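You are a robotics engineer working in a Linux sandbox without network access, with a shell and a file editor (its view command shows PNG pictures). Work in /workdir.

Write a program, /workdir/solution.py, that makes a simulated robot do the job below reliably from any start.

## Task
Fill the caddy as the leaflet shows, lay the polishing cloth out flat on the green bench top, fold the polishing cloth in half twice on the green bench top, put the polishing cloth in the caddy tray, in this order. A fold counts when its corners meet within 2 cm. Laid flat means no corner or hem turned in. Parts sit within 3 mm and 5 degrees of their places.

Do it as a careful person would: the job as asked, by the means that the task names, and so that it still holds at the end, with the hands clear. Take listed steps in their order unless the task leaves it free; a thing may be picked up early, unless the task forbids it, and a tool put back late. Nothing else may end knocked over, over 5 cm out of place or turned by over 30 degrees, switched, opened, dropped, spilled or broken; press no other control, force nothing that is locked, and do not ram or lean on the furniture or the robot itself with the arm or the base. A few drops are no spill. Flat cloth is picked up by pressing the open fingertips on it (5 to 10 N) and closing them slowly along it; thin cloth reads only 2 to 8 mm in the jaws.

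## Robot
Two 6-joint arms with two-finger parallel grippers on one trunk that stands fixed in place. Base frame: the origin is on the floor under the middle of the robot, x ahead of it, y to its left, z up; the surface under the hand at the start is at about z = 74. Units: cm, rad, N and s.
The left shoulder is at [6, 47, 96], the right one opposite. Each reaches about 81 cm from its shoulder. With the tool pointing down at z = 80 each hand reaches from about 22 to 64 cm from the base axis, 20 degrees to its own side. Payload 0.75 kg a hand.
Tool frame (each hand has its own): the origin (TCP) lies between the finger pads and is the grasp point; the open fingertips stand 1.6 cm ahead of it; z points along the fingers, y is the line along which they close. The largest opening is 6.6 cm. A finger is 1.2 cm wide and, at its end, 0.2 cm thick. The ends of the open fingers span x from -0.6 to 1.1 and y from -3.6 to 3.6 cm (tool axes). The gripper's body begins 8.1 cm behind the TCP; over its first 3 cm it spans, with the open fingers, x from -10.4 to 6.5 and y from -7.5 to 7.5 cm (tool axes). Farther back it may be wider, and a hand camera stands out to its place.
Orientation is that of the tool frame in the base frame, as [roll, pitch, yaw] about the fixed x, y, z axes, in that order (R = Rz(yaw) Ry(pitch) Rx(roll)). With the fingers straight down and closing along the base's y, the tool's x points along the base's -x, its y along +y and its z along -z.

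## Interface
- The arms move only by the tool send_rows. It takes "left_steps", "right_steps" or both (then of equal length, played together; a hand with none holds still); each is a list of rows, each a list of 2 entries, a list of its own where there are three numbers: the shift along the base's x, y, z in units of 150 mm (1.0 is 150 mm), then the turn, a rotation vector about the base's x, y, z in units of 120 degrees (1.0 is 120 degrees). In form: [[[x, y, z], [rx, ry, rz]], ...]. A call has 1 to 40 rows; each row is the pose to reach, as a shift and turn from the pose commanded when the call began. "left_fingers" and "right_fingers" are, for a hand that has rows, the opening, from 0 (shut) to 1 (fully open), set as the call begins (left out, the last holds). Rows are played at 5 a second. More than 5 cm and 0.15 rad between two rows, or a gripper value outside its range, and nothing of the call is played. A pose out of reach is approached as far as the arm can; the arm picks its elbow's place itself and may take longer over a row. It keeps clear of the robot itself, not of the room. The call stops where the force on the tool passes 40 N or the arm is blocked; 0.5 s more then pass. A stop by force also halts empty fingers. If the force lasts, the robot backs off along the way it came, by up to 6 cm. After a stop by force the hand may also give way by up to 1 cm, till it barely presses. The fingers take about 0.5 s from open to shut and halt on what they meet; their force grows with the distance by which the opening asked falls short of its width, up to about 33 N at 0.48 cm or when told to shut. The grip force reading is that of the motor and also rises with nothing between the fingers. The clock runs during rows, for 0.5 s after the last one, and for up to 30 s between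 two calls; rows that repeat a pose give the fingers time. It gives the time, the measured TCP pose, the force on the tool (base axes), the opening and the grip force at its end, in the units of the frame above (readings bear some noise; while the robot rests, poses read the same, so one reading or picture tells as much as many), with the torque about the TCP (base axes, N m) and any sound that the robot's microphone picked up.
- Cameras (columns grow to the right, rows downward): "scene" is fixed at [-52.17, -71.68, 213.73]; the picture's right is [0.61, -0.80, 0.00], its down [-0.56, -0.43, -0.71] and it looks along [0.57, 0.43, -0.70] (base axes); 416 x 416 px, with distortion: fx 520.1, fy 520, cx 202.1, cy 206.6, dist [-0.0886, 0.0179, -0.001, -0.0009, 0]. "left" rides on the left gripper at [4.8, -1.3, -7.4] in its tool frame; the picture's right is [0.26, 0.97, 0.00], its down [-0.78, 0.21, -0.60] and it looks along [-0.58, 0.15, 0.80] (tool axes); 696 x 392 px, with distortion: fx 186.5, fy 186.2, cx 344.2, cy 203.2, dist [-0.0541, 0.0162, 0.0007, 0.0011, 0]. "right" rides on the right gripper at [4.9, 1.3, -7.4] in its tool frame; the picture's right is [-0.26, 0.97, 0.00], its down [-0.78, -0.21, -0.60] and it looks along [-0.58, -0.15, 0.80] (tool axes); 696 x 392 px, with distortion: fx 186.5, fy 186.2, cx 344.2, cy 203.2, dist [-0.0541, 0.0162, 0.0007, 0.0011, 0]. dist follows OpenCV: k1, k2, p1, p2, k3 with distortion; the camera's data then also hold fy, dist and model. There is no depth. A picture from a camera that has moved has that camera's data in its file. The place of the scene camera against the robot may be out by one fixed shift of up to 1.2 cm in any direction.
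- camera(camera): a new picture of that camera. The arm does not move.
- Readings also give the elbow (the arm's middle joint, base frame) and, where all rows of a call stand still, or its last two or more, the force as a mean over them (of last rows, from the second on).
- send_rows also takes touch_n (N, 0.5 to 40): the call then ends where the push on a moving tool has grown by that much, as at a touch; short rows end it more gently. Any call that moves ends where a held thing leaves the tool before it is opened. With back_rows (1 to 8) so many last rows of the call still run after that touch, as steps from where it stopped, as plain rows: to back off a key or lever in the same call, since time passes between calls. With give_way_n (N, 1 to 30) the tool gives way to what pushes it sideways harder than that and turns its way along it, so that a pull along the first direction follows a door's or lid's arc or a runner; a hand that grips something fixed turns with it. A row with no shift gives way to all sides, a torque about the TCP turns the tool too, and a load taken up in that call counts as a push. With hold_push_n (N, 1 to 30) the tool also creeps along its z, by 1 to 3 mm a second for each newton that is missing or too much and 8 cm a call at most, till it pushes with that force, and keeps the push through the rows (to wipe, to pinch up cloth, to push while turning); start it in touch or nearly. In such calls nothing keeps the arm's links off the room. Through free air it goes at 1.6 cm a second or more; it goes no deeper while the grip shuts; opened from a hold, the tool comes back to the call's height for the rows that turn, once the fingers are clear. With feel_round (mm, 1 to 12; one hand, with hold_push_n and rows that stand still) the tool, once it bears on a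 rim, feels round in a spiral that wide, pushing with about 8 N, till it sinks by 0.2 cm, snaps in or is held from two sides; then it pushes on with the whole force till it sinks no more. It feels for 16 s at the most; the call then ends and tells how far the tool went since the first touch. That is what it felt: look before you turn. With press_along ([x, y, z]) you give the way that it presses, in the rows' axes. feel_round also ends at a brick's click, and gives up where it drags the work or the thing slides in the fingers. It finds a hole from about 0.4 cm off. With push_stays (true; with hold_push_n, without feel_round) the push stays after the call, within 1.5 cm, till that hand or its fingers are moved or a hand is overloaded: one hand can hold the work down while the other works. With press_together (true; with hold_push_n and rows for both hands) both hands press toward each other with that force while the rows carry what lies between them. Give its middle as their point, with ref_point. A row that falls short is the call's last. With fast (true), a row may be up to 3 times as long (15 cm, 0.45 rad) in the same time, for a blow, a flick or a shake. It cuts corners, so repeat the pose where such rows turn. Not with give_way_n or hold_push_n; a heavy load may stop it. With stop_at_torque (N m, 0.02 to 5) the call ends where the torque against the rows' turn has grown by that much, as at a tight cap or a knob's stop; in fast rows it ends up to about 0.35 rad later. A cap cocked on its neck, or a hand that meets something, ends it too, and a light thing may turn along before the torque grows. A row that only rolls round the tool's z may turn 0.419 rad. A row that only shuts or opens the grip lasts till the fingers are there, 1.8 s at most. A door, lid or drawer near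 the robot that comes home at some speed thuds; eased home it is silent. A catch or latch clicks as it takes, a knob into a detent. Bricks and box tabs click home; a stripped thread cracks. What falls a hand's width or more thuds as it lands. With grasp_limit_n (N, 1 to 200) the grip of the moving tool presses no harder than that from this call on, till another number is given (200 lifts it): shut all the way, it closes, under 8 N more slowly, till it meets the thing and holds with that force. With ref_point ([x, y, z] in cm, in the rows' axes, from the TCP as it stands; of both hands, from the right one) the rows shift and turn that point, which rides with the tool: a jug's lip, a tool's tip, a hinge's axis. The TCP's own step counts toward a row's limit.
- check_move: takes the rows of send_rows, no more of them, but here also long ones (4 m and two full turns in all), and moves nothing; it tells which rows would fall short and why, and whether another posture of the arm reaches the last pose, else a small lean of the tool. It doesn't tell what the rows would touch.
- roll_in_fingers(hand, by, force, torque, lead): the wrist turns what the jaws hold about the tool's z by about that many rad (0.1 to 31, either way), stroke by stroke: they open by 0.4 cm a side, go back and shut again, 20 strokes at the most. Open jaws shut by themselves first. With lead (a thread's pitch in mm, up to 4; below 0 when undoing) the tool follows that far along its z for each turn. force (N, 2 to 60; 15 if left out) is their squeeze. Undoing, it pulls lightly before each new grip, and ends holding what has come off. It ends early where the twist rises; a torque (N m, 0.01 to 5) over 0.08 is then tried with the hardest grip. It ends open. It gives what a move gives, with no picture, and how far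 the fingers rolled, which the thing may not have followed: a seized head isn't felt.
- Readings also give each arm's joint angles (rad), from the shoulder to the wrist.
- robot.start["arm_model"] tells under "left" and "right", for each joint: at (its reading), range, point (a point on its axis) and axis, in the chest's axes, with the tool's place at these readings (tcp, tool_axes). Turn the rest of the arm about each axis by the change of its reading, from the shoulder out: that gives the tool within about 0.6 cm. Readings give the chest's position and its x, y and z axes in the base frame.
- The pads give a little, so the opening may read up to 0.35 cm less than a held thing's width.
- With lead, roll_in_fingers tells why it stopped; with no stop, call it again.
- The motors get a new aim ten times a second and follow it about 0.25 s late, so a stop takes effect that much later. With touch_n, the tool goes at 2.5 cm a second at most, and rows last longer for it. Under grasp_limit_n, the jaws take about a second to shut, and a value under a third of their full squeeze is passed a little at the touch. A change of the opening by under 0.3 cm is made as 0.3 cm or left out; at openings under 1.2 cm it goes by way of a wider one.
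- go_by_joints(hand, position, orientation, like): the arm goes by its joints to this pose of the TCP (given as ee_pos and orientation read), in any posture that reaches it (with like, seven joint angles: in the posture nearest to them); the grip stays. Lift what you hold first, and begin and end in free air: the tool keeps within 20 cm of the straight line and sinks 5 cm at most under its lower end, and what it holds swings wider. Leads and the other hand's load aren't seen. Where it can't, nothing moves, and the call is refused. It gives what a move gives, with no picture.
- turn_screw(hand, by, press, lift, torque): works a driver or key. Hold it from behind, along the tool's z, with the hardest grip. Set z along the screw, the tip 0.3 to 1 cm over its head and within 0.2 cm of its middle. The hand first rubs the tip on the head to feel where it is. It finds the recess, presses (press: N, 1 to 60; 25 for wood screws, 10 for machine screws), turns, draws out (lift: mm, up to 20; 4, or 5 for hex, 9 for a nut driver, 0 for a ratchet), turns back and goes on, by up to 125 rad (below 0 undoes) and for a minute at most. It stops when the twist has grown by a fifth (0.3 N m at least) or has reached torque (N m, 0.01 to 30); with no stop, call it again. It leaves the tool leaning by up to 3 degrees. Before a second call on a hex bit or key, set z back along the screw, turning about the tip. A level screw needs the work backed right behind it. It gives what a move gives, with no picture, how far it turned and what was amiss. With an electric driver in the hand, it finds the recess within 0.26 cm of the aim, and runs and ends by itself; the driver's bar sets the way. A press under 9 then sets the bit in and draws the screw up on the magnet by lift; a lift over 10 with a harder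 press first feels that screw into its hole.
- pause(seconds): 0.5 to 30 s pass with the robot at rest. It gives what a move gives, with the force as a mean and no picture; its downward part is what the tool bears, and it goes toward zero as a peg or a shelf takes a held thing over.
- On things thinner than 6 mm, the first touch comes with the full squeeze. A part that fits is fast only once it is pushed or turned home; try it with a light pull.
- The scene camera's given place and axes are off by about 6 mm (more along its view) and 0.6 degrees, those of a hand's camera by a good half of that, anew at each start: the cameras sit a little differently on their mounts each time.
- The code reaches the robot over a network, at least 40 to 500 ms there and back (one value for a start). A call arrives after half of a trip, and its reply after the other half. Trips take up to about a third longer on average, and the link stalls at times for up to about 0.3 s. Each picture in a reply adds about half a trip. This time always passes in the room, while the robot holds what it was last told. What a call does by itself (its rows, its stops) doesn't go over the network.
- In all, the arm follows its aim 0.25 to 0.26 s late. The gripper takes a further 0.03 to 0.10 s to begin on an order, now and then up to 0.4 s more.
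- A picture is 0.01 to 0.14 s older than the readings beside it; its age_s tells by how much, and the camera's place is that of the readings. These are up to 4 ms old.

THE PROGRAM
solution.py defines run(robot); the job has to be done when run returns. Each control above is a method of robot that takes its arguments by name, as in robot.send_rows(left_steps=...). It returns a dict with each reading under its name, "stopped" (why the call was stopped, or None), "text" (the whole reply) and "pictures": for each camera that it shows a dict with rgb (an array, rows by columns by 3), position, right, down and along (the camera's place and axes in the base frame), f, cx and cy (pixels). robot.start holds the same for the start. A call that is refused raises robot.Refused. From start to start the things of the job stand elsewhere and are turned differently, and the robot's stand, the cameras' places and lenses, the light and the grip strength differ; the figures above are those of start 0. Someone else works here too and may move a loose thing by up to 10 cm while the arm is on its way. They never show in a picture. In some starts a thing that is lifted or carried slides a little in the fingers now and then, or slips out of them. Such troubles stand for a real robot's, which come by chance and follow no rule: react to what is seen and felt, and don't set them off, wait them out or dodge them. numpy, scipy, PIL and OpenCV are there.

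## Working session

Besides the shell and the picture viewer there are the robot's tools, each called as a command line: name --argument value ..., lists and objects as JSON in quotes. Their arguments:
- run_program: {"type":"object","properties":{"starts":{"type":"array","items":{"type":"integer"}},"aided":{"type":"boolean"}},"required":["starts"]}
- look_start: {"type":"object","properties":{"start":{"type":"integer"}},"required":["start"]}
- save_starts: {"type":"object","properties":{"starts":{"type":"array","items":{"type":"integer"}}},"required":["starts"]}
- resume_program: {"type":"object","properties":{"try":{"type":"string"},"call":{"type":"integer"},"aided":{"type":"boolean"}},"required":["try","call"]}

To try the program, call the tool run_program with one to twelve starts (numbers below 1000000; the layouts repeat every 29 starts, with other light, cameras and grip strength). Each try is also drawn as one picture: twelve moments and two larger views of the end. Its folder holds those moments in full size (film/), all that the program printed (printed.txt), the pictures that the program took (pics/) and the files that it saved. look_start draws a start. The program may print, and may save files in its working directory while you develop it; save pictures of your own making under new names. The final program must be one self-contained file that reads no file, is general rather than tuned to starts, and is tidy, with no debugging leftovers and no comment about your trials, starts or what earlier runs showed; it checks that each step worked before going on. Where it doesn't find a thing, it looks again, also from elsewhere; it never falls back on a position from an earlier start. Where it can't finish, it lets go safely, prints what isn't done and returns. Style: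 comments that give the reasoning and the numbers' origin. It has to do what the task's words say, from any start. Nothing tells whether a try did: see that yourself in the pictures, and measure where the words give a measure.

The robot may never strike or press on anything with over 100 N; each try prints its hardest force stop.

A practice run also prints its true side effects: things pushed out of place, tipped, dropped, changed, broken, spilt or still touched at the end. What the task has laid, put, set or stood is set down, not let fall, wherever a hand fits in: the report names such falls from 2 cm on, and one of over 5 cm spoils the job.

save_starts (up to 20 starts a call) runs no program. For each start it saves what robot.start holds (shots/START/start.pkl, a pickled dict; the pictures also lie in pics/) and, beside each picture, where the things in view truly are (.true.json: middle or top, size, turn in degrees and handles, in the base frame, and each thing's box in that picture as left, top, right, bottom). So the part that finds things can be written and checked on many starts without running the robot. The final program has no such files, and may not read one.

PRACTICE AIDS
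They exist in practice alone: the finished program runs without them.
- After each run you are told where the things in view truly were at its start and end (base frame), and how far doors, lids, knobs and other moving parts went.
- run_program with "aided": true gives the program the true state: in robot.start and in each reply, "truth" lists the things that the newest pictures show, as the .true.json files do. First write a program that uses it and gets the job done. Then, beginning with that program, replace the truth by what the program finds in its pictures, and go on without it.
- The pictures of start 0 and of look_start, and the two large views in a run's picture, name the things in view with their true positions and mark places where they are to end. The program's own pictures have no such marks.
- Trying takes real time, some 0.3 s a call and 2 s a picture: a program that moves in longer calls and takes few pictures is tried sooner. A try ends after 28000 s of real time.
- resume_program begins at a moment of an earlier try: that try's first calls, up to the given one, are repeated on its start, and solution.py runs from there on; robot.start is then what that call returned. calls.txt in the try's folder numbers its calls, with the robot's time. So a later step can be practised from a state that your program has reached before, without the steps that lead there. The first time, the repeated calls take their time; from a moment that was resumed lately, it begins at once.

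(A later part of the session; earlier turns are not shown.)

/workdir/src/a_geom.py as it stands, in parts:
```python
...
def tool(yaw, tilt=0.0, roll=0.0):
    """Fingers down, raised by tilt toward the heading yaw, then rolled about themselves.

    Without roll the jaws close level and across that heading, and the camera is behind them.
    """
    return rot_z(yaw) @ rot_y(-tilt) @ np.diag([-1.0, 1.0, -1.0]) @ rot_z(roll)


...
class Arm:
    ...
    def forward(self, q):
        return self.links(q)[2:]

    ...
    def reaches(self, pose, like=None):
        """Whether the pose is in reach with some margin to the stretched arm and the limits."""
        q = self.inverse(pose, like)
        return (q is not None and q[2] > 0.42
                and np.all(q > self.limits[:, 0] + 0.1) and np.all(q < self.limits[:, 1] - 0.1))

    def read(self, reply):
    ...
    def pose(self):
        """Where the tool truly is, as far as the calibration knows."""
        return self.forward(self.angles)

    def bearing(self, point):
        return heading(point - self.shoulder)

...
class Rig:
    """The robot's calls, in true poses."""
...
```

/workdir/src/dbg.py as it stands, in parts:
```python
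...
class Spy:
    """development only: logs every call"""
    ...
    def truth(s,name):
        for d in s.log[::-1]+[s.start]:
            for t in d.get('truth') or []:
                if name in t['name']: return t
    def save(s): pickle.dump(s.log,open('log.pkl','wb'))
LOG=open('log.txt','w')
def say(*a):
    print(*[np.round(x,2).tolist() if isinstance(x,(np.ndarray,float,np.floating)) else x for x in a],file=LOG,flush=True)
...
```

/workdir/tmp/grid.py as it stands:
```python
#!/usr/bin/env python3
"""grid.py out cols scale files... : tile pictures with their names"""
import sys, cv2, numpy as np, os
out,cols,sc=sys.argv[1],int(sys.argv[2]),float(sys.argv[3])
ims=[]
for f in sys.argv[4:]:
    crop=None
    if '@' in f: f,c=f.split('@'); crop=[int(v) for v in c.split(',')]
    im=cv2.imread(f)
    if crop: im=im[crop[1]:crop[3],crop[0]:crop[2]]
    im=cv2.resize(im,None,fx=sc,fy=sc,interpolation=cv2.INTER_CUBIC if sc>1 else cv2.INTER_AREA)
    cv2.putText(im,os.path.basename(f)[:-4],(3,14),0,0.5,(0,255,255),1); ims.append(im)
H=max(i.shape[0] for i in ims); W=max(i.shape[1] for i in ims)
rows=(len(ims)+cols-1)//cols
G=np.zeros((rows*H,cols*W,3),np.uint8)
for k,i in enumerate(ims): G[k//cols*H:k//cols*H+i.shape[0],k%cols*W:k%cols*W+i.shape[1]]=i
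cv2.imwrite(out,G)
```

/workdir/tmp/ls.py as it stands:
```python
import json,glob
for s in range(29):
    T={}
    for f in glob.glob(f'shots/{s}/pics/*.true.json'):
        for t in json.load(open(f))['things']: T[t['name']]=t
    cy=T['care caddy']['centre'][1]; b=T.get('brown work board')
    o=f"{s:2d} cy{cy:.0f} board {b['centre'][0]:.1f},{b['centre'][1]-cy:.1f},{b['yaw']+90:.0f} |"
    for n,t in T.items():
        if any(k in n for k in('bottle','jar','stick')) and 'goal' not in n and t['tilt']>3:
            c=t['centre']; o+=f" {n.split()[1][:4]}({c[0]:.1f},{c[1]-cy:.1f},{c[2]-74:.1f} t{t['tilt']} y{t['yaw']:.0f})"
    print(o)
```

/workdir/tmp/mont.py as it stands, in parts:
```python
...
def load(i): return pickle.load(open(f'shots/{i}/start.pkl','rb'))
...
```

View /workdir/tmp/v.png

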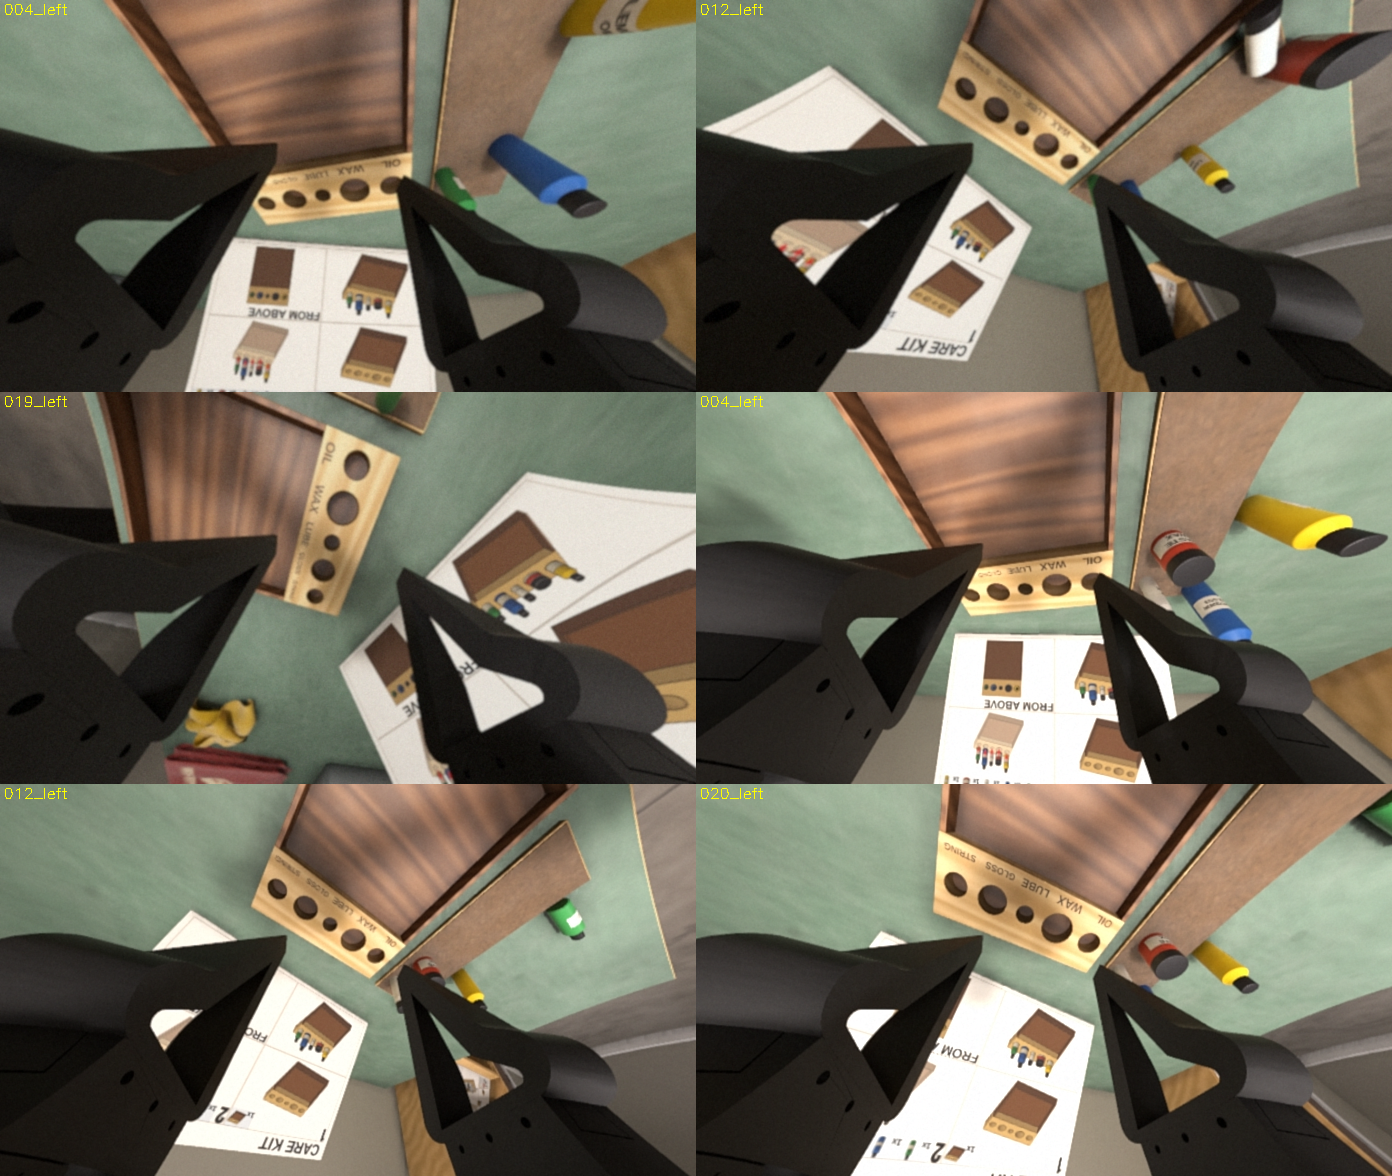

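```bash
cd /workdir && sed -i "s/b=T.get('brown work board')/b=T.get('brown work board') or dict(centre=[0,0],yaw=-90)/" tmp/ls.py && python3 tmp/ls.py; python3 - <<'E'
import pickle,numpy as np
P=[];
for s in range(40):
    d=pickle.load(open(f'/workdir/shots/{s}/start.pkl','rb')); P.append(d['left_ee_pos']+d['right_ee_pos']+d['left_orientation']+d['right_orientation'])
P=np.array(P); print(P.min(0),P.max(0)); print(d.keys())
E
```

```text
 0 cy19 board 45.3,19.5,0 | clea(32.9,29.2,1.2 t90 y2)
 1 cy29 board 0.0,-29.0,0 |
 2 cy19 board 44.1,19.5,0 |
 3 cy19 board 0.0,-19.0,0 | wax(27.8,28.7,1.9 t90 y2) clea(61.7,9.7,1.2 t90 y2)
 4 cy24 board 45.2,19.5,1 | lubr(31.9,14.3,3.2 t73 y3)
 5 cy19 board 45.3,19.5,0 | wax(46.0,29.9,1.9 t90 y0)
 6 cy19 board 0.0,-19.0,0 |
 7 cy19 board 0.0,-19.0,0 | lubr(55.8,29.2,1.0 t90 y0) glos(30.7,32.7,1.6 t90 y180)
 8 cy19 board 45.5,19.5,0 | oil(37.1,29.7,1.4 t90 y-179) clea(54.6,14.7,3.2 t79 y5)
 9 cy29 board 44.8,19.3,-1 | oil(67.2,20.3,1.4 t90 y-91) glos(51.6,32.5,1.6 t90 y-1)
10 cy14 board 0.0,-14.0,0 | clea(61.3,29.7,1.2 t90 y-179)
11 cy19 board 44.4,18.4,3 | wax(31.7,26.9,1.9 t90 y-179) clea(47.9,28.3,1.2 t90 y-4)
12 cy19 board 45.3,19.5,0 |
13 cy19 board 45.3,19.5,0 | glos(34.1,32.1,1.6 t90 y1)
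14 cy19 board 0.0,-19.0,0 | oil(52.3,12.4,4.2 t69 y3) wax(32.5,30.8,1.9 t90 y3)
15 cy19 board 45.3,19.5,0 | oil(30.6,14.6,3.4 t80 y-176)
16 cy29 board 45.3,19.5,0 | oil(66.2,16.0,4.1 t49 y133) lubr(57.0,13.4,3.4 t72 y66) clea(26.0,16.0,1.2 t90 y-177)
17 cy19 board 45.3,19.5,0 | wax(29.9,30.6,1.9 t90 y180) clea(58.7,30.0,1.2 t90 y1)
18 cy19 board 45.9,19.4,-4 | lubr(36.6,29.6,1.0 t90 y-3) glos(57.1,31.9,1.6 t90 y176) clea(66.1,17.6,2.6 t70 y118)
19 cy19 board 45.3,19.5,0 | wax(56.7,30.5,1.9 t90 y177)
20 cy14 board 45.3,19.2,0 | oil(66.3,22.0,1.4 t90 y-90)
21 cy19 board 48.0,18.9,3 | oil(55.1,12.9,4.0 t71 y-173) wax(27.4,16.6,1.9 t90 y-86) glos(41.0,31.7,1.6 t90 y4) clea(60.5,9.7,1.2 t90 y179)
22 cy19 board 44.9,18.8,2 | wax(47.5,28.4,1.9 t90 y-178)
23 cy19 board 45.3,19.5,0 | wax(26.1,29.2,1.9 t90 y35) clea(32.9,13.3,3.7 t72 y171)
24 cy19 board 45.3,19.5,0 | oil(50.6,14.5,3.4 t79 y7)
25 cy19 board 45.3,19.5,0 | wax(52.3,12.9,3.7 t37 y103) lubr(58.5,28.8,1.0 t90 y0) glos(37.6,32.6,1.6 t90 y179)
26 cy19 board 0.0,-19.0,0 | lubr(66.6,20.2,1.0 t90 y-90) clea(46.3,29.9,1.2 t90 y3)
27 cy14 board 45.3,19.5,0 | wax(45.2,30.5,1.9 t90 y-2) lubr(64.9,18.3,3.4 t46 y40) glos(38.6,32.1,1.6 t90 y179)
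28 cy19 board 45.2,19.3,-1 | clea(48.0,29.4,1.2 t90 y-179)
[ 2.124e+01  2.049e+01  9.728e+01  2.744e+01 -1.273e+01  9.533e+01
 -3.131e+00 -2.100e-02 -3.142e+00 -3.130e+00 -1.200e-02 -3.140e+00] [ 4.6980e+01  7.9600e+01  1.0864e+02  3.5180e+01  1.2200e+00  1.0799e+02
  3.1380e+00 -5.0000e-03  3.1410e+00 -3.1240e+00 -5.0000e-03 -3.1340e+00]
dict_keys(['stopped', 'text', 'time_s', 'left_ee_pos', 'left_orientation', 'left_force', 'left_wrist_torque', 'left_gripper_width', 'left_grip_force', 'left_joint angles', 'left_elbow', 'right_ee_pos', 'right_orientation', 'right_force', 'right_wrist_torque', 'right_gripper_width', 'right_grip_force', 'right_joint angles', 'right_elbow', 'chest position', 'chest axes', 'pictures', 'arm_model'])
```

```bash
cd /workdir && cat > tmp/e6.py <<'E'
D=np.radians
def aimed(target,dist,yaw,tilt,roll=0):
    R=tool(yaw,D(tilt),D(roll)); return (np.array(target,float)-R[:,2]*dist,R)
def main(robot):
    g=Rig(robot); L,R=g.left,g.right; cy=robot.truth('care caddy')['centre'][1]
    def shot(a,pose,opening=0):
        if not a.reaches(pose): say('no reach',a.name,pose[0]); return
        s=g.swing(a,pose,opening=opening,speed=22); robot.camera(camera=a.name); say(len(robot.log),robot.t,a.name,pose[0],np.degrees(a.q).round(),s)
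    g.swing(R,(np.array([38,cy-45,102.]),tool(0.3)),opening=0)
    T=np.array([48,cy,76.]); B=L.bearing(T)
    shot(L,aimed(T,26,B,10))
    shot(L,aimed(T,22,B,28,60))
    shot(L,aimed(T+[4,0,0],17,B,20,-70))
    shot(L,aimed(T,22,B-1.2,25))
    shot(L,aimed(T,22,B+1.0,25))
    shot(L,aimed([60,cy+16,76],24,0,18))
    shot(L,aimed([54,cy+22,76],23,D(-70),25))
    shot(L,aimed([35,cy+22,76],23,D(-90),15))
    shot(L,aimed([35,cy+22,76],23,D(80),20))
    shot(L,aimed([52,cy+24,76],23,D(60),25))
    p=aimed([40,cy+30,76],23,0,0)
    if cy==24:
        lf=robot.truth('leaflet') or dict(centre=[78,cy,87]); say(lf)
        for dy in (-9,9): shot(L,aimed([76,lf['centre'][1]+dy,90],16,L.bearing(np.array([76,lf['centre'][1]+dy,90])),50),6.6)
        for w in (0,1.5,3,4.5,6.6): shot(L,aimed([50,cy+30,76],16,D(90),20),w)
    g.swing(L,p)
    B=R.bearing(T)
    shot(R,aimed(T,38,B,50))
    shot(R,aimed(T,34,B-.3,48,60))
    shot(R,aimed(T,34,B+.2,48,-60))
    C=np.array([46,cy-48,75.]); B=R.bearing(C)
    shot(R,aimed(C,30,B,5,90))
    shot(R,aimed(C,24,B,20,0))
    if cy==24:
        for w in (0,1.5,3,4.5,6.6): shot(R,aimed([45,cy-28,76],10,D(60),0),w)
    robot.camera(camera='scene')
E
cat src/a_geom.py src/dbg.py tmp/e6.py > solution.py; python3 - <<'E'
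import sys; sys.path.insert(0,'/workdir')
src=open('/workdir/solution.py').read().replace("LOG=open('log.txt','w')","LOG=sys.stdout")
exec(src)
import pickle,json
class Fake:
    Refused=Exception
    def __init__(s,st):
        s.start=pickle.load(open(f'/workdir/shots/{st}/start.pkl','rb')); s.start['truth']=json.load(open(f'/workdir/shots/{st}/pics/000_left.true.json'))['things']+json.load(open(f'/workdir/shots/{st}/pics/000_scene.true.json'))['things']
    def camera(s,camera): return dict(pictures={camera:{}})
def swing(g,a,pose,**k):
    path=a.swing(pose); a.q=path[-1]; m=min(q[4] for q in path); z=min(a.forward(q)[0][2] for q in path); print('   rows',len(path),'min q4',round(np.degrees(m)),'minz',round(z),end=' ')
Rig.swing=swing
for st in (10,4,1): main(Spy(Fake(st)))
E
```

```text
   rows 10 min q4 82 minz 102    rows 20 min q4 78 minz 102 1 0 left [44.45, 16.79, 101.61] [38.0, 19.0, 73.0, -0.0, 78.0, -0.0] None
   rows 12 min q4 37 minz 95 2 0 left [39.88, 20.38, 95.42] [38.0, 1.0, 114.0, -0.0, 37.0, -60.0] None
   rows 23 min q4 37 minz 92 3 0 left [47.43, 17.59, 91.97] [35.0, 21.0, 91.0, 1.0, 48.0, 66.0] None
   rows 24 min q4 49 minz 92 4 0 left [50.71, 22.9, 95.94] [19.0, 30.0, 69.0, 25.0, 81.0, -92.0] None
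   rows 24 min q4 72 minz 94 5 0 left [39.22, 10.95, 95.94] [57.0, 23.0, 81.0, -26.0, 72.0, 83.0] None
   rows 9 min q4 64 minz 96 6 0 left [52.58, 30.0, 98.83] [23.0, 17.0, 83.0, -8.0, 64.0, 25.0] None
   rows 14 min q4 64 minz 97 7 0 left [50.68, 45.13, 96.85] [-8.0, 15.0, 92.0, 26.0, 70.0, -87.0] None
   rows 6 min q4 71 minz 97 8 0 left [35.0, 41.95, 98.22] [-0.0, -10.0, 118.0, 16.0, 73.0, -95.0] None
   rows 30 min q4 73 minz 97 9 0 left [33.63, 28.25, 97.61] [44.0, 4.0, 103.0, -17.0, 84.0, 127.0] None
   rows 6 min q4 79 minz 97 10 0 left [47.14, 29.58, 96.85] [34.0, 19.0, 85.0, -25.0, 79.0, 100.0] None
   rows 13 min q4 76 minz 97    rows 12 min q4 14 minz 99 11 0 right [31.49, -9.97, 100.43] [55.0, -6.0, 122.0, -0.0, 14.0, 0.0] None
   rows 14 min q4 15 minz 98 12 0 right [28.16, -1.65, 98.75] [74.0, 9.0, 106.0, -51.0, 34.0, 131.0] None
   rows 25 min q4 26 minz 96 13 0 right [38.09, -9.24, 98.75] [43.0, 5.0, 111.0, 45.0, 26.0, -119.0] None
   rows 34 min q4 27 minz 99 14 0 right [43.51, -34.81, 104.89] [18.0, 3.0, 88.0, 0.0, 84.0, 90.0] None
   rows 16 min q4 50 minz 98 15 0 right [38.19, -36.54, 97.55] [18.0, -13.0, 123.0, -0.0, 50.0, 0.0] None
   rows 8 min q4 85 minz 102    rows 7 min q4 73 minz 102 1 0 left [44.04, 26.17, 101.61] [29.0, 8.0, 89.0, -0.0, 73.0, 0.0] None
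   rows 12 min q4 35 minz 95 2 0 left [38.94, 28.96, 95.42] [29.0, -9.0, 125.0, -0.0, 35.0, -60.0] None
   rows 23 min q4 36 minz 92 3 0 left [46.9, 26.79, 91.97] [26.0, 12.0, 105.0, 1.0, 44.0, 66.0] None
   rows 24 min q4 44 minz 92 4 0 left [49.21, 33.22, 95.94] [7.0, 20.0, 86.0, 26.0, 76.0, -97.0] None
   rows 24 min q4 68 minz 94 5 0 left [39.84, 19.55, 95.94] [50.0, 13.0, 96.0, -27.0, 68.0, 88.0] None
   rows 9 min q4 60 minz 96 6 0 left [52.58, 40.0, 98.83] [10.0, 11.0, 91.0, -3.0, 60.0, 11.0] None
   rows 14 min q4 61 minz 97 7 0 left [50.68, 55.13, 96.85] [-21.0, 20.0, 84.0, 26.0, 78.0, -97.0] None
   rows 6 min q4 78 minz 97 8 0 left [35.0, 51.95, 98.22] [-19.0, -7.0, 115.0, 14.0, 78.0, -113.0] None
   rows 30 min q4 78 minz 97 9 0 left [33.63, 38.25, 97.61] [30.0, -7.0, 116.0, -19.0, 78.0, 116.0] None
   rows 6 min q4 70 minz 97 10 0 left [47.14, 39.58, 96.85] [22.0, 10.0, 98.0, -26.0, 70.0, 91.0] None
{'centre': [78, 24.0, 87]}
   rows 17 min q4 28 minz 96 11 0 left [64.85, 20.1, 100.28] [25.0, 30.0, 72.0, 0.0, 28.0, -0.0] None
   rows 6 min q4 22 minz 100 12 0 left [63.98, 35.4, 100.28] [11.0, 19.0, 89.0, -0.0, 22.0, 0.0] None
   rows 19 min q4 23 minz 91 13 0 left [50.0, 48.53, 91.04] [7.0, 22.0, 91.0, -21.0, 71.0, 105.0] None
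   rows 2 min q4 71 minz 91 14 0 left [50.0, 48.53, 91.04] [7.0, 22.0, 91.0, -21.0, 71.0, 105.0] None
   rows 2 min q4 71 minz 91 15 0 left [50.0, 48.53, 91.04] [7.0, 22.0, 91.0, -21.0, 71.0, 105.0] None
   rows 2 min q4 71 minz 91 16 0 left [50.0, 48.53, 91.04] [7.0, 22.0, 91.0, -21.0, 71.0, 105.0] None
   rows 2 min q4 71 minz 91 17 0 left [50.0, 48.53, 91.04] [7.0, 22.0, 91.0, -21.0, 71.0, 105.0] None
   rows 17 min q4 71 minz 91    rows 12 min q4 17 minz 99 18 0 right [33.18, -1.05, 100.43] [59.0, 9.0, 104.0, 0.0, 17.0, -0.0] None
   rows 14 min q4 18 minz 99 19 0 right [29.28, 7.03, 98.75] [74.0, 23.0, 85.0, -42.0, 37.0, 118.0] None
   rows 25 min q4 29 minz 96 20 0 right [39.71, 0.13, 98.75] [49.0, 20.0, 90.0, 35.0, 29.0, -107.0] None
   rows 33 min q4 30 minz 99 21 0 right [43.73, -25.3, 104.89] [30.0, 11.0, 77.0, -0.0, 86.0, 90.0] None
   rows 16 min q4 50 minz 98 22 0 right [38.88, -28.09, 97.55] [30.0, -6.0, 116.0, 0.0, 50.0, -0.0] None
   rows 10 min q4 52 minz 86 23 0 right [45.0, -4.0, 86.0] [48.0, 56.0, 38.0, 0.0, 86.0, -12.0] None
   rows 2 min q4 86 minz 86 24 0 right [45.0, -4.0, 86.0] [48.0, 56.0, 38.0, 0.0, 86.0, -12.0] None
   rows 2 min q4 86 minz 86 25 0 right [45.0, -4.0, 86.0] [48.0, 56.0, 38.0, 0.0, 86.0, -12.0] None
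   rows 2 min q4 86 minz 86 26 0 right [45.0, -4.0, 86.0] [48.0, 56.0, 38.0, 0.0, 86.0, -12.0] None
   rows 2 min q4 86 minz 86 27 0 right [45.0, -4.0, 86.0] [48.0, 56.0, 38.0, 0.0, 86.0, -12.0] None
   rows 7 min q4 88 minz 96    rows 19 min q4 72 minz 102 1 0 left [43.85, 30.78, 101.61] [23.0, 4.0, 94.0, 0.0, 72.0, -0.0] None
   rows 12 min q4 35 minz 95 2 0 left [38.51, 33.07, 95.42] [23.0, -13.0, 129.0, -0.0, 35.0, -60.0] None
   rows 23 min q4 35 minz 92 3 0 left [46.66, 31.29, 91.97] [21.0, 8.0, 110.0, 1.0, 42.0, 67.0] None
   rows 24 min q4 43 minz 92 4 0 left [48.31, 38.29, 95.94] [0.0, 16.0, 92.0, 26.0, 75.0, -99.0] None
   rows 24 min q4 67 minz 94 5 0 left [40.3, 23.79, 95.94] [46.0, 10.0, 101.0, -27.0, 67.0, 90.0] None
   rows 10 min q4 59 minz 96 6 0 left [52.58, 45.0, 98.83] [3.0, 10.0, 93.0, -1.0, 59.0, 3.0] None
   rows 14 min q4 60 minz 97 7 0 left [50.68, 60.13, 96.85] [-27.0, 24.0, 78.0, 25.0, 82.0, -101.0] None
   rows 6 min q4 80 minz 97 8 0 left [35.0, 56.95, 98.22] [-28.0, -4.0, 111.0, 13.0, 80.0, -121.0] None
   rows 30 min q4 75 minz 97 9 0 left [33.63, 43.25, 97.61] [22.0, -11.0, 121.0, -20.0, 75.0, 108.0] None
   rows 6 min q4 66 minz 97 10 0 left [47.14, 44.58, 96.85] [15.0, 8.0, 102.0, -27.0, 66.0, 85.0] None
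   rows 13 min q4 66 minz 97    rows 12 min q4 21 minz 99 11 0 right [33.92, 3.52, 100.43] [61.0, 16.0, 93.0, 0.0, 21.0, -0.0] None
   rows 14 min q4 22 minz 99 12 0 right [29.79, 11.49, 98.75] [75.0, 31.0, 71.0, -36.0, 40.0, 111.0] None
   rows 25 min q4 33 minz 97 13 0 right [40.41, 4.9, 98.75] [52.0, 28.0, 77.0, 30.0, 33.0, -100.0] None
   rows 32 min q4 34 minz 99 14 0 right [43.86, -20.5, 104.89] [35.0, 17.0, 69.0, 0.0, 89.0, 90.0] None
   rows 16 min q4 51 minz 98 15 0 right [39.28, -23.71, 97.55] [35.0, -1.0, 110.0, 0.0, 51.0, 0.0] None
```

run_program --starts '[58,61,62,65,66,67,68,72,74,76,79,81]' --aided true

```text
start 58: the program ran to its end; ended at 76 s after 33 calls; force stops 0; side effects: none; picture: runs/008_start58/film.png
truly, at the start (base frame, cm): lemon oil bottle middle [49.4, 45.1, 78.7], turned -179.0 degrees; paste wax jar middle [52.0, 36.8, 78.2], turned -92.0 degrees; nut lubricant stick middle [57.6, 35.3, 79.2], turned -158.0 degrees; lacquer gloss bottle middle [59.7, 42.1, 80.7], turned -89.0 degrees; string cleaner bottle middle [32.9, 48.2, 75.2], turned 2.0 degrees; polishing cloth middle [46.2, -36.1, 75.9], its own corners [[39.7, -31.5, 74.1], [37.3, -40.2, 75.9], [53.5, -36.1, 74.1], [47.8, -24.8, 74.1]], 24% lying open; green bench top top [64.8, -1.5, 74.0], turned 90.0 degrees; caddy tray top [40.3, 19.0, 74.6], turned -90.0 degrees; care caddy middle [44.3, 19.0, 75.6], turned -90.0 degrees; brown work board middle [45.3, 38.5, 74.6], turned -90.0 degrees
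truly, at the end (base frame, cm): lemon oil bottle middle [49.4, 45.1, 78.7], turned -179.0 degrees; paste wax jar middle [52.0, 36.8, 78.2], turned -92.0 degrees; nut lubricant stick middle [57.6, 35.3, 79.2], turned -158.0 degrees; lacquer gloss bottle middle [59.7, 42.1, 80.7], turned -89.0 degrees; string cleaner bottle middle [32.9, 48.2, 75.2], turned 2.0 degrees; polishing cloth middle [46.2, -36.1, 75.9], its own corners [[39.7, -31.5, 74.1], [37.3, -40.2, 75.9], [53.5, -36.1, 74.1], [47.8, -24.8, 74.1]], 24% lying open; green bench top top [64.8, -1.5, 74.0], turned 90.0 degrees; caddy tray top [40.3, 19.0, 74.6], turned -90.0 degrees; brown work board middle [45.3, 38.5, 74.6], turned -90.0 degrees; folded red t-shirt middle [46.2, -64.4, 76.9], turned -89.0 degrees; folded red t-shirt middle [47.9, -63.9, 74.9], turned -91.0 degrees; care caddy middle [44.3, 19.0, 75.6], turned -90.0 degrees

start 61: the program ran to its end; ended at 72 s after 33 calls; force stops 0; side effects: none; picture: runs/008_start61/film.png
truly, at the start (base frame, cm): lemon oil bottle middle [52.8, 34.0, 79.9], turned 15.0 degrees; paste wax jar middle [27.8, 47.7, 75.9], turned 2.0 degrees; nut lubricant stick middle [45.4, 44.1, 78.0], turned 90.0 degrees; lacquer gloss bottle middle [38.8, 42.2, 80.7], turned 62.0 degrees; string cleaner bottle middle [61.7, 28.7, 75.2], turned 2.0 degrees; polishing cloth middle [50.5, -34.6, 75.9], its own corners [[43.2, -30.9, 74.1], [43.2, -40.6, 74.8], [60.1, -34.5, 74.1], [49.8, -22.3, 74.1]], 25% lying open; green bench top top [64.8, -1.5, 74.0], turned 90.0 degrees; caddy tray top [40.3, 19.0, 74.6], turned -90.0 degrees; care caddy middle [44.3, 19.0, 75.6], turned -90.0 degrees; brown work board middle [46.9, 38.0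, 74.6], turned -89.0 degrees; caddy leaflet middle [76.8, 11.1, 87.3], turned -86.0 degrees
truly, at the end (base frame, cm): lemon oil bottle middle [52.8, 34.0, 79.9], turned 15.0 degrees; paste wax jar middle [27.8, 47.7, 75.9], turned 2.0 degrees; nut lubricant stick middle [45.4, 44.1, 78.0], turned 90.0 degrees; lacquer gloss bottle middle [38.8, 42.2, 80.7], turned 62.0 degrees; string cleaner bottle middle [61.7, 28.7, 75.2], turned 2.0 degrees; polishing cloth middle [50.5, -34.6, 75.9], its own corners [[43.2, -30.9, 74.1], [43.2, -40.6, 74.8], [60.1, -34.5, 74.1], [49.8, -22.3, 74.1]], 25% lying open; caddy tray top [40.3, 19.0, 74.6], turned -90.0 degrees; brown work board middle [46.9, 38.0, 74.6], turned -89.0 degrees; folded red t-shirt middle [46.2, -64.4, 76.9], turned -89.0 degrees; folded red t-shirt middle [47.9, -63.9, 74.9], turned -91.0 degrees; care caddy middle [44.3, 19.0, 75.6], turned -90.0 degrees

start 62: the program ran to its end; ended at 102 s after 57 calls; force stops 0; side effects: none; picture: runs/008_start62/film.png
truly, at the start (base frame, cm): lemon oil bottle middle [41.9, 48.0, 79.9], turned 49.0 degrees; paste wax jar middle [29.7, 43.8, 78.2], turned -108.0 degrees; nut lubricant stick middle [31.9, 38.3, 77.2], turned 3.0 degrees; lacquer gloss bottle middle [52.9, 46.1, 80.7], turned 122.0 degrees; string cleaner bottle middle [55.8, 39.6, 79.7], turned 176.0 degrees; polishing cloth middle [42.6, -28.1, 75.9], its own corners [[35.7, -21.2, 74.1], [33.5, -29.8, 75.4], [43.4, -25.6, 79.2], [47.2, -18.1, 74.1]], 21% lying open; green bench top top [64.8, 3.5, 74.0], turned 90.0 degrees; caddy tray top [40.3, 24.0, 74.6], turned -90.0 degrees; care caddy middle [44.3, 24.0, 75.6], turned -90.0 degrees; brown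 work board middle [45.2, 43.5, 74.6], turned -89.0 degrees
truly, at the end (base frame, cm): lemon oil bottle middle [41.9, 48.0, 79.9], turned 49.0 degrees; paste wax jar middle [29.7, 43.8, 78.2], turned -108.0 degrees; nut lubricant stick middle [31.9, 38.3, 77.2], turned 3.0 degrees; lacquer gloss bottle middle [52.9, 46.1, 80.7], turned 122.0 degrees; string cleaner bottle middle [55.8, 39.6, 79.7], turned 176.0 degrees; polishing cloth middle [42.6, -28.1, 75.9], its own corners [[35.7, -21.2, 74.1], [33.5, -29.8, 75.4], [43.4, -25.6, 79.2], [47.2, -18.1, 74.1]], 21% lying open; green bench top top [64.8, 3.5, 74.0], turned 90.0 degrees; brown work board middle [45.2, 43.5, 74.6], turned -89.0 degrees; care caddy middle [44.3, 24.0, 75.6], turned -90.0 degrees; caddy leaflet middle [79.2, 17.1, 87.3], turned -107.0 degrees

start 65: the program ran to its end; ended at 67 s after 33 calls; force stops 0; side effects: none; picture: runs/008_start65/film.png
truly, at the start (base frame, cm): lemon oil bottle middle [59.8, 38.3, 79.9], turned 170.0 degrees; paste wax jar middle [30.1, 39.0, 78.2], turned -13.0 degrees; nut lubricant stick middle [55.8, 48.2, 75.0], turned 0.0 degrees; lacquer gloss bottle middle [30.7, 51.7, 75.6], turned 180.0 degrees; string cleaner bottle middle [49.4, 39.2, 79.7], turned 95.0 degrees; polishing cloth middle [45.9, -29.5, 75.8], its own corners [[37.4, -26.8, 74.1], [37.5, -36.6, 75.2], [54.8, -28.5, 74.1], [43.7, -21.0, 74.1]], 26% lying open; green bench top top [64.8, -1.5, 74.0], turned 90.0 degrees; caddy tray top [40.3, 19.0, 74.6], turned -90.0 degrees; care caddy middle [44.3, 19.0, 75.6], turned -90.0 degrees; brown work board middle [45.3, 38.5, 74.6], turned -90.0 degrees
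truly, at the end (base frame, cm): lemon oil bottle middle [59.8, 38.3, 79.9], turned 170.0 degrees; paste wax jar middle [30.1, 39.0, 78.2], turned -13.0 degrees; nut lubricant stick middle [55.8, 48.2, 75.0], turned 0.0 degrees; lacquer gloss bottle middle [30.7, 51.7, 75.6], turned 180.0 degrees; string cleaner bottle middle [49.4, 39.2, 79.7], turned 95.0 degrees; polishing cloth middle [45.9, -29.5, 75.8], its own corners [[37.4, -26.8, 74.1], [37.5, -36.6, 75.2], [54.8, -28.5, 74.1], [43.7, -21.0, 74.1]], 26% lying open; green bench top top [64.8, -1.5, 74.0], turned 90.0 degrees; caddy tray top [40.3, 19.0, 74.6], turned -90.0 degrees; brown work board middle [45.3, 38.5, 74.6], turned -90.0 degrees; care caddy middle [44.3, 19.0, 75.6], turned -90.0 degrees; folded red t-shirt middle [46.2, -64.4, 76.9], turned -89.0 degrees; folded red t-shirt middle [47.9, -63.9, 74.9], turned -91.0 degrees

start 66: the program ran to its end; ended at 76 s after 33 calls; force stops 0; side effects: none; picture: runs/008_start66/film.png
truly, at the start (base frame, cm): lemon oil bottle middle [37.1, 48.7, 75.4], turned -179.0 degrees; paste wax jar middle [31.6, 40.5, 78.2], turned 97.0 degrees; nut lubricant stick middle [42.5, 39.6, 79.2], turned -93.0 degrees; lacquer gloss bottle middle [37.7, 36.8, 80.7], turned -176.0 degrees; string cleaner bottle middle [54.6, 33.7, 77.2], turned 5.0 degrees; polishing cloth middle [52.8, -35.8, 76.0], its own corners [[47.1, -30.6, 74.1], [43.2, -37.1, 75.1], [61.6, -38.5, 74.1], [53.5, -26.1, 74.1]], 22% lying open; green bench top top [64.8, -1.5, 74.0], turned 90.0 degrees; caddy tray top [40.3, 19.0, 74.6], turned -90.0 degrees; care caddy middle [44.3, 19.0, 75.6], turned -90.0 degrees; brown work board middle [45.5,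 38.4, 74.6], turned -90.0 degrees
truly, at the end (base frame, cm): lemon oil bottle middle [37.1, 48.7, 75.4], turned -179.0 degrees; paste wax jar middle [31.6, 40.5, 78.2], turned 97.0 degrees; nut lubricant stick middle [42.5, 39.6, 79.2], turned -93.0 degrees; lacquer gloss bottle middle [37.7, 36.8, 80.7], turned -176.0 degrees; string cleaner bottle middle [54.6, 33.7, 77.2], turned 5.0 degrees; polishing cloth middle [52.8, -35.8, 76.0], its own corners [[47.1, -30.6, 74.1], [43.2, -37.1, 75.1], [61.6, -38.5, 74.1], [53.5, -26.1, 74.1]], 22% lying open; green bench top top [64.8, -1.5, 74.0], turned 90.0 degrees; caddy tray top [40.3, 19.0, 74.6], turned -90.0 degrees; brown work board middle [45.5, 38.4, 74.6], turned -90.0 degrees; folded red t-shirt middle [46.2, -64.4, 76.9], turned -89.0 degrees; care caddy middle [44.3, 19.0, 75.6], turned -90.0 degrees; folded red t-shirt middle [47.9, -63.9, 74.9], turned -91.0 degrees

start 67: the program ran to its end; ended at 77 s after 33 calls; force stops 0; side effects: none; picture: runs/008_start67/film.png
truly, at the start (base frame, cm): lemon oil bottle middle [67.2, 49.3, 75.4], turned -91.0 degrees; paste wax jar middle [34.6, 44.0, 78.2], turned 95.0 degrees; nut lubricant stick middle [42.2, 54.5, 78.0], turned -19.0 degrees; lacquer gloss bottle middle [51.6, 61.5, 75.6], turned -1.0 degrees; string cleaner bottle middle [33.1, 52.2, 79.7], turned 112.0 degrees; polishing cloth middle [55.7, -24.7, 75.9], its own corners [[50.2, -20.0, 74.1], [46.4, -28.8, 74.1], [63.3, -29.1, 74.1], [61.2, -13.4, 74.1]], 26% lying open; green bench top top [64.8, 8.5, 74.0], turned 90.0 degrees; caddy tray top [40.3, 29.0, 74.6], turned -90.0 degrees; brown work board middle [44.8, 48.3, 74.6], turned -91.0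 degrees; care caddy middle [44.3, 29.0, 75.6], turned -90.0 degrees
truly, at the end (base frame, cm): lemon oil bottle middle [67.2, 49.3, 75.4], turned -91.0 degrees; paste wax jar middle [34.6, 44.0, 78.2], turned 95.0 degrees; nut lubricant stick middle [42.2, 54.5, 78.0], turned -19.0 degrees; lacquer gloss bottle middle [51.6, 61.5, 75.6], turned -1.0 degrees; string cleaner bottle middle [33.1, 52.2, 79.7], turned 112.0 degrees; polishing cloth middle [55.7, -24.7, 75.9], its own corners [[50.2, -20.0, 74.1], [46.4, -28.8, 74.1], [63.3, -29.1, 74.1], [61.2, -13.4, 74.1]], 26% lying open; green bench top top [64.8, 8.5, 74.0], turned 90.0 degrees; caddy tray top [40.3, 29.0, 74.6], turned -90.0 degrees; brown work board middle [44.8, 48.3, 74.6], turned -91.0 degrees; folded red t-shirt middle [46.2, -54.4, 76.9], turned -89.0 degrees; folded red t-shirt middle [47.9, -53.9, 74.9], turned -91.0 degrees; care caddy middle [44.3, 29.0, 75.6], turned -90.0 degrees

start 68: the program ran to its end; ended at 69 s after 33 calls; force stops 0; side effects: none; picture: runs/008_start68/film.png
truly, at the start (base frame, cm): lemon oil bottle middle [43.5, 39.4, 78.7], turned 89.0 degrees; paste wax jar middle [35.2, 28.8, 78.2], turned 11.0 degrees; nut lubricant stick middle [57.5, 35.6, 79.2], turned 23.0 degrees; lacquer gloss bottle middle [54.9, 29.3, 80.7], turned -135.0 degrees; string cleaner bottle middle [61.3, 43.7, 75.2], turned -179.0 degrees; polishing cloth middle [47.9, -40.8, 75.9], its own corners [[40.6, -36.2, 74.2], [39.3, -45.9, 74.1], [55.9, -41.4, 74.1], [51.7, -28.3, 74.1]], 26% lying open; green bench top top [64.8, -6.5, 74.0], turned 90.0 degrees; caddy tray top [40.3, 14.0, 74.6], turned -90.0 degrees; care caddy middle [44.3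, 14.0, 75.6], turned -90.0 degrees
truly, at the end (base frame, cm): lemon oil bottle middle [43.5, 39.4, 78.7], turned 89.0 degrees; paste wax jar middle [35.2, 28.8, 78.2], turned 11.0 degrees; nut lubricant stick middle [57.5, 35.6, 79.2], turned 23.0 degrees; lacquer gloss bottle middle [54.9, 29.3, 80.7], turned -135.0 degrees; string cleaner bottle middle [61.3, 43.7, 75.2], turned -179.0 degrees; polishing cloth middle [47.9, -40.8, 75.9], its own corners [[40.6, -36.2, 74.2], [39.3, -45.9, 74.1], [55.9, -41.4, 74.1], [51.7, -28.3, 74.1]], 26% lying open; green bench top top [64.8, -6.5, 74.0], turned 90.0 degrees; caddy tray top [40.3, 14.0, 74.6], turned -90.0 degrees; brown work board middle [47.3, 32.9, 74.6], turned -87.0 degrees; folded red t-shirt middle [46.2, -69.4, 76.9], turned -89.0 degrees; care caddy middle [44.3, 14.0, 75.6], turned -90.0 degrees; folded red t-shirt middle [47.9, -68.9, 74.9], turned -91.0 degrees

start 72: the program ran to its end; ended at 73 s after 33 calls; force stops 0; side effects: none; picture: runs/008_start72/film.png
truly, at the start (base frame, cm): lemon oil bottle middle [52.4, 31.3, 78.2], turned 3.0 degrees; paste wax jar middle [32.5, 49.8, 75.9], turned 3.0 degrees; nut lubricant stick middle [62.1, 32.7, 78.0], turned -24.0 degrees; lacquer gloss bottle middle [34.1, 34.8, 80.7], turned -109.0 degrees; string cleaner bottle middle [62.9, 37.5, 78.5], turned -167.0 degrees; polishing cloth middle [44.8, -34.5, 76.2], its own corners [[36.6, -30.1, 74.1], [36.8, -40.2, 75.0], [49.5, -31.6, 74.1], [47.5, -21.3, 74.1]], 22% lying open; green bench top top [64.8, -1.5, 74.0], turned 90.0 degrees; caddy tray top [40.3, 19.0, 74.6], turned -90.0 degrees; brown work board middle [45.3, 38.5, 74.6], turned -90.0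 degrees; care caddy middle [44.3, 19.0, 75.6], turned -90.0 degrees
truly, at the end (base frame, cm): lemon oil bottle middle [52.4, 31.3, 78.2], turned 3.0 degrees; paste wax jar middle [32.5, 49.8, 75.9], turned 3.0 degrees; nut lubricant stick middle [62.1, 32.7, 78.0], turned -24.0 degrees; lacquer gloss bottle middle [34.1, 34.8, 80.7], turned -109.0 degrees; string cleaner bottle middle [62.9, 37.5, 78.5], turned -167.0 degrees; polishing cloth middle [44.8, -34.5, 76.2], its own corners [[36.6, -30.1, 74.1], [36.8, -40.2, 75.0], [49.5, -31.6, 74.1], [47.5, -21.3, 74.1]], 22% lying open; green bench top top [64.8, -1.5, 74.0], turned 90.0 degrees; caddy tray top [40.3, 19.0, 74.6], turned -90.0 degrees; brown work board middle [45.3, 38.5, 74.6], turned -90.0 degrees; folded red t-shirt middle [46.2, -64.4, 76.9], turned -89.0 degrees; folded red t-shirt middle [47.9, -63.9, 74.9], turned -91.0 degrees; care caddy middle [44.3, 19.0, 75.6], turned -90.0 degrees

start 74: the program ran to its end; ended at 71 s after 33 calls; force stops 0; side effects: none; picture: runs/008_start74/film.png
truly, at the start (base frame, cm): lemon oil bottle middle [66.2, 45.0, 78.1], turned 133.0 degrees; paste wax jar middle [33.6, 51.1, 78.2], turned -132.0 degrees; nut lubricant stick middle [57.0, 42.4, 77.4], turned 66.0 degrees; lacquer gloss bottle middle [46.2, 55.4, 79.5], turned -179.0 degrees; string cleaner bottle middle [26.0, 45.0, 75.2], turned -177.0 degrees; polishing cloth middle [49.0, -20.6, 76.0], its own corners [[43.7, -15.6, 74.1], [40.2, -24.2, 74.4], [56.5, -25.1, 74.1], [51.0, -9.0, 74.1]], 22% lying open; green bench top top [64.8, 8.5, 74.0], turned 90.0 degrees; caddy tray top [40.3, 29.0, 74.6], turned -90.0 degrees; care caddy middle [44.3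, 29.0, 75.6], turned -90.0 degrees; brown work board middle [45.3, 48.5, 74.6], turned -90.0 degrees
truly, at the end (base frame, cm): lemon oil bottle middle [66.2, 45.0, 78.1], turned 133.0 degrees; paste wax jar middle [33.6, 51.1, 78.2], turned -132.0 degrees; nut lubricant stick middle [57.0, 42.4, 77.4], turned 66.0 degrees; lacquer gloss bottle middle [46.2, 55.4, 79.5], turned -179.0 degrees; string cleaner bottle middle [26.0, 45.0, 75.2], turned -177.0 degrees; polishing cloth middle [49.0, -20.6, 76.0], its own corners [[43.7, -15.6, 74.1], [40.2, -24.2, 74.4], [56.5, -25.1, 74.1], [51.0, -9.0, 74.1]], 22% lying open; caddy tray top [40.3, 29.0, 74.6], turned -90.0 degrees; brown work board middle [45.3, 48.5, 74.6], turned -90.0 degrees; folded red t-shirt middle [46.2, -54.4, 76.9], turned -89.0 degrees; folded red t-shirt middle [47.9, -53.9, 74.9], turned -91.0 degrees; care caddy middle [44.3, 29.0, 75.6], turned -90.0 degrees

start 76: the program ran to its end; ended at 68 s after 33 calls; force stops 0; side effects: none; picture: runs/008_start76/film.png
truly, at the start (base frame, cm): lemon oil bottle middle [50.4, 42.7, 79.9], turned 168.0 degrees; paste wax jar middle [51.6, 35.4, 78.2], turned -148.0 degrees; nut lubricant stick middle [36.6, 48.6, 75.0], turned -3.0 degrees; lacquer gloss bottle middle [57.1, 50.9, 75.6], turned 176.0 degrees; string cleaner bottle middle [66.1, 36.6, 76.6], turned 118.0 degrees; polishing cloth middle [43.0, -33.9, 76.1], its own corners [[38.2, -29.5, 74.1], [34.2, -37.4, 74.4], [49.4, -34.6, 74.1], [48.4, -23.7, 74.1]], 21% lying open; green bench top top [64.8, -1.5, 74.0], turned 90.0 degrees; caddy tray top [40.3, 19.0, 74.6], turned -90.0 degrees; brown work board middle [45.9, 38.4, 74.6], turned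 -94.0 degrees; care caddy middle [44.3, 19.0, 75.6], turned -90.0 degrees; caddy leaflet middle [78.0, 25.5, 87.3], turned -92.0 degrees
truly, at the end (base frame, cm): lemon oil bottle middle [50.4, 42.7, 79.9], turned 168.0 degrees; paste wax jar middle [51.6, 35.4, 78.2], turned -148.0 degrees; nut lubricant stick middle [36.6, 48.6, 75.0], turned -3.0 degrees; lacquer gloss bottle middle [57.1, 50.9, 75.6], turned 176.0 degrees; string cleaner bottle middle [66.1, 36.6, 76.6], turned 118.0 degrees; polishing cloth middle [43.0, -33.9, 76.1], its own corners [[38.2, -29.5, 74.1], [34.2, -37.4, 74.4], [49.4, -34.6, 74.1], [48.4, -23.7, 74.1]], 21% lying open; green bench top top [64.8, -1.5, 74.0], turned 90.0 degrees; caddy tray top [40.3, 19.0, 74.6], turned -90.0 degrees; brown work board middle [45.9, 38.4, 74.6], turned -94.0 degrees; folded red t-shirt middle [46.2, -64.4, 76.9], turned -89.0 degrees; care caddy middle [44.3, 19.0, 75.6], turned -90.0 degrees; folded red t-shirt middle [47.9, -63.9, 74.9], turned -91.0 degrees

start 79: the program ran to its end; ended at 68 s after 33 calls; force stops 0; side effects: none; picture: runs/008_start79/film.png
truly, at the start (base frame, cm): lemon oil bottle middle [55.1, 31.9, 78.0], turned -173.0 degrees; paste wax jar middle [27.4, 35.6, 75.9], turned -86.0 degrees; nut lubricant stick middle [55.8, 37.8, 79.2], turned -79.0 degrees; lacquer gloss bottle middle [41.0, 50.7, 75.6], turned 4.0 degrees; string cleaner bottle middle [60.5, 28.7, 75.2], turned 179.0 degrees; polishing cloth middle [47.1, -34.0, 75.9], its own corners [[42.7, -25.7, 74.1], [36.4, -33.1, 75.1], [55.4, -38.6, 74.1], [54.9, -26.2, 74.1]], 25% lying open; green bench top top [64.8, -1.5, 74.0], turned 90.0 degrees; caddy tray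 top [40.3, 19.0, 74.6], turned -90.0 degrees; care caddy middle [44.3, 19.0, 75.6], turned -90.0 degrees; brown work board middle [48.0, 37.9, 74.6], turned -87.0 degrees
truly, at the end (base frame, cm): lemon oil bottle middle [55.1, 31.9, 78.0], turned -173.0 degrees; paste wax jar middle [27.4, 35.6, 75.9], turned -86.0 degrees; nut lubricant stick middle [55.8, 37.8, 79.2], turned -79.0 degrees; lacquer gloss bottle middle [41.0, 50.7, 75.6], turned 4.0 degrees; string cleaner bottle middle [60.5, 28.7, 75.2], turned 179.0 degrees; polishing cloth middle [47.1, -34.0, 75.9], its own corners [[42.7, -25.7, 74.1], [36.4, -33.1, 75.1], [55.4, -38.6, 74.1], [54.9, -26.2, 74.1]], 25% lying open; green bench top top [64.8, -1.5, 74.0], turned 90.0 degrees; caddy tray top [40.3, 19.0, 74.6], turned -90.0 degrees; brown work board middle [48.0, 37.9, 74.6], turned -87.0 degrees; folded red t-shirt middle [46.2, -64.4, 76.9], turned -89.0 degrees; care caddy middle [44.3, 19.0, 75.6], turned -90.0 degrees; folded red t-shirt middle [47.9, -63.9, 74.9], turned -91.0 degrees

start 81: the program ran to its end; ended at 80 s after 33 calls; force stops 0; side effects: none; picture: runs/008_start81/film.png
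truly, at the start (base frame, cm): lemon oil bottle middle [41.3, 39.2, 79.9], turned 93.0 degrees; paste wax jar middle [26.0, 48.2, 75.9], turned 35.0 degrees; nut lubricant stick middle [36.6, 42.0, 79.2], turned -139.0 degrees; lacquer gloss bottle middle [51.1, 43.4, 80.7], turned -18.0 degrees; string cleaner bottle middle [32.9, 32.3, 77.7], turned 171.0 degrees; polishing cloth middle [48.3, -35.7, 76.0], its own corners [[44.1, -29.9, 74.1], [39.3, -37.9, 74.9], [55.9, -38.9, 74.1], [53.7, -25.7, 74.1]], 22% lying open; green bench top top [64.8, -1.5, 74.0], turned 90.0 degrees; caddy tray top [40.3, 19.0, 74.6], turned -90.0 degrees; care caddy middle [44.3, 19.0, 75.6], turned -90.0 degrees; brown work board middle [45.3, 38.5, 74.6], turned -90.0 degrees; caddy leaflet middle [77.5, 20.3, 87.3], turned -93.0 degrees
truly, at the end (base frame, cm): lemon oil bottle middle [41.3, 39.2, 79.9], turned 93.0 degrees; paste wax jar middle [26.0, 48.2, 75.9], turned 35.0 degrees; nut lubricant stick middle [36.6, 42.0, 79.2], turned -139.0 degrees; lacquer gloss bottle middle [51.1, 43.4, 80.7], turned -18.0 degrees; string cleaner bottle middle [32.9, 32.3, 77.7], turned 171.0 degrees; polishing cloth middle [48.3, -35.7, 76.0], its own corners [[44.1, -29.9, 74.1], [39.3, -37.9, 74.9], [55.9, -38.9, 74.1], [53.7, -25.7, 74.1]], 22% lying open; green bench top top [64.8, -1.5, 74.0], turned 90.0 degrees; caddy tray top [40.3, 19.0, 74.6], turned -90.0 degrees; brown work board middle [45.3, 38.5, 74.6], turned -90.0 degrees; folded red t-shirt middle [46.2, -64.4, 76.9], turned -89.0 degrees; care caddy middle [44.3, 19.0, 75.6], turned -90.0 degrees; folded red t-shirt middle [47.9, -63.9, 74.9], turned -91.0 degrees
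```

```bash
cd /workdir
cat runs/008_start62/log.txt | cut -c1-100 | tail -18; P=runs/008_start62/pics; F=($(ls $P/*left.png)); python3 tmp/grid.py tmp/v.png 2 1 ${F[6]} ${F[7]} ${F[8]} ${F[9]} ${F[11]} ${F[12]}
```

```text
{'name': 'caddy leaflet', 'centre': [79.2, 17.1, 87.3], 'size': [42.0, 19.3, 26.5], 'yaw': -107.0, '
23 48.0 left [65.29, 14.05, 100.28] [28.0, 38.0, 58.0, 4.0, 36.0, -3.0] None
25 50.3 left [64.25, 29.6, 100.28] [16.0, 21.0, 85.0, 1.0, 24.0, -1.0] None
27 55.4 left [50.0, 48.53, 91.04] [8.0, 23.0, 90.0, -22.0, 74.0, 105.0] None
29 56.9 left [50.0, 48.53, 91.04] [7.0, 22.0, 91.0, -21.0, 72.0, 105.0] None
31 58.4 left [50.0, 48.53, 91.04] [7.0, 22.0, 92.0, -21.0, 70.0, 105.0] None
33 60.0 left [50.0, 48.53, 91.04] [7.0, 22.0, 91.0, -21.0, 71.0, 104.0] None
35 61.5 left [50.0, 48.53, 91.04] [7.0, 22.0, 91.0, -21.0, 71.0, 104.0] None
38 69.2 right [33.18, -1.05, 100.43] [59.0, 8.0, 105.0, 4.0, 17.0, -4.0] None
40 73.1 right [29.28, 7.03, 98.75] [75.0, 24.0, 83.0, -43.0, 39.0, 120.0] None
42 79.3 right [39.71, 0.13, 98.75] [49.0, 20.0, 88.0, 31.0, 33.0, -102.0] None
44 87.1 right [43.73, -25.3, 104.89] [30.0, 14.0, 72.0, -0.0, 91.0, 90.0] None
46 91.4 right [38.88, -28.09, 97.55] [29.0, -6.0, 115.0, 2.0, 52.0, -1.0] None
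48 94.4 right [45.0, -4.0, 86.0] [48.0, 57.0, 37.0, 0.0, 86.0, -13.0] None
50 96.0 right [45.0, -4.0, 86.0] [48.0, 56.0, 38.0, -0.0, 86.0, -12.0] None
52 97.5 right [45.0, -4.0, 86.0] [48.0, 55.0, 38.0, 0.0, 86.0, -12.0] None
54 99.0 right [45.0, -4.0, 86.0] [48.0, 55.0, 40.0, 0.0, 85.0, -12.0] None
56 100.7 right [45.0, -4.0, 86.0] [48.0, 55.0, 38.0, -0.0, 86.0, -12.0] None
```

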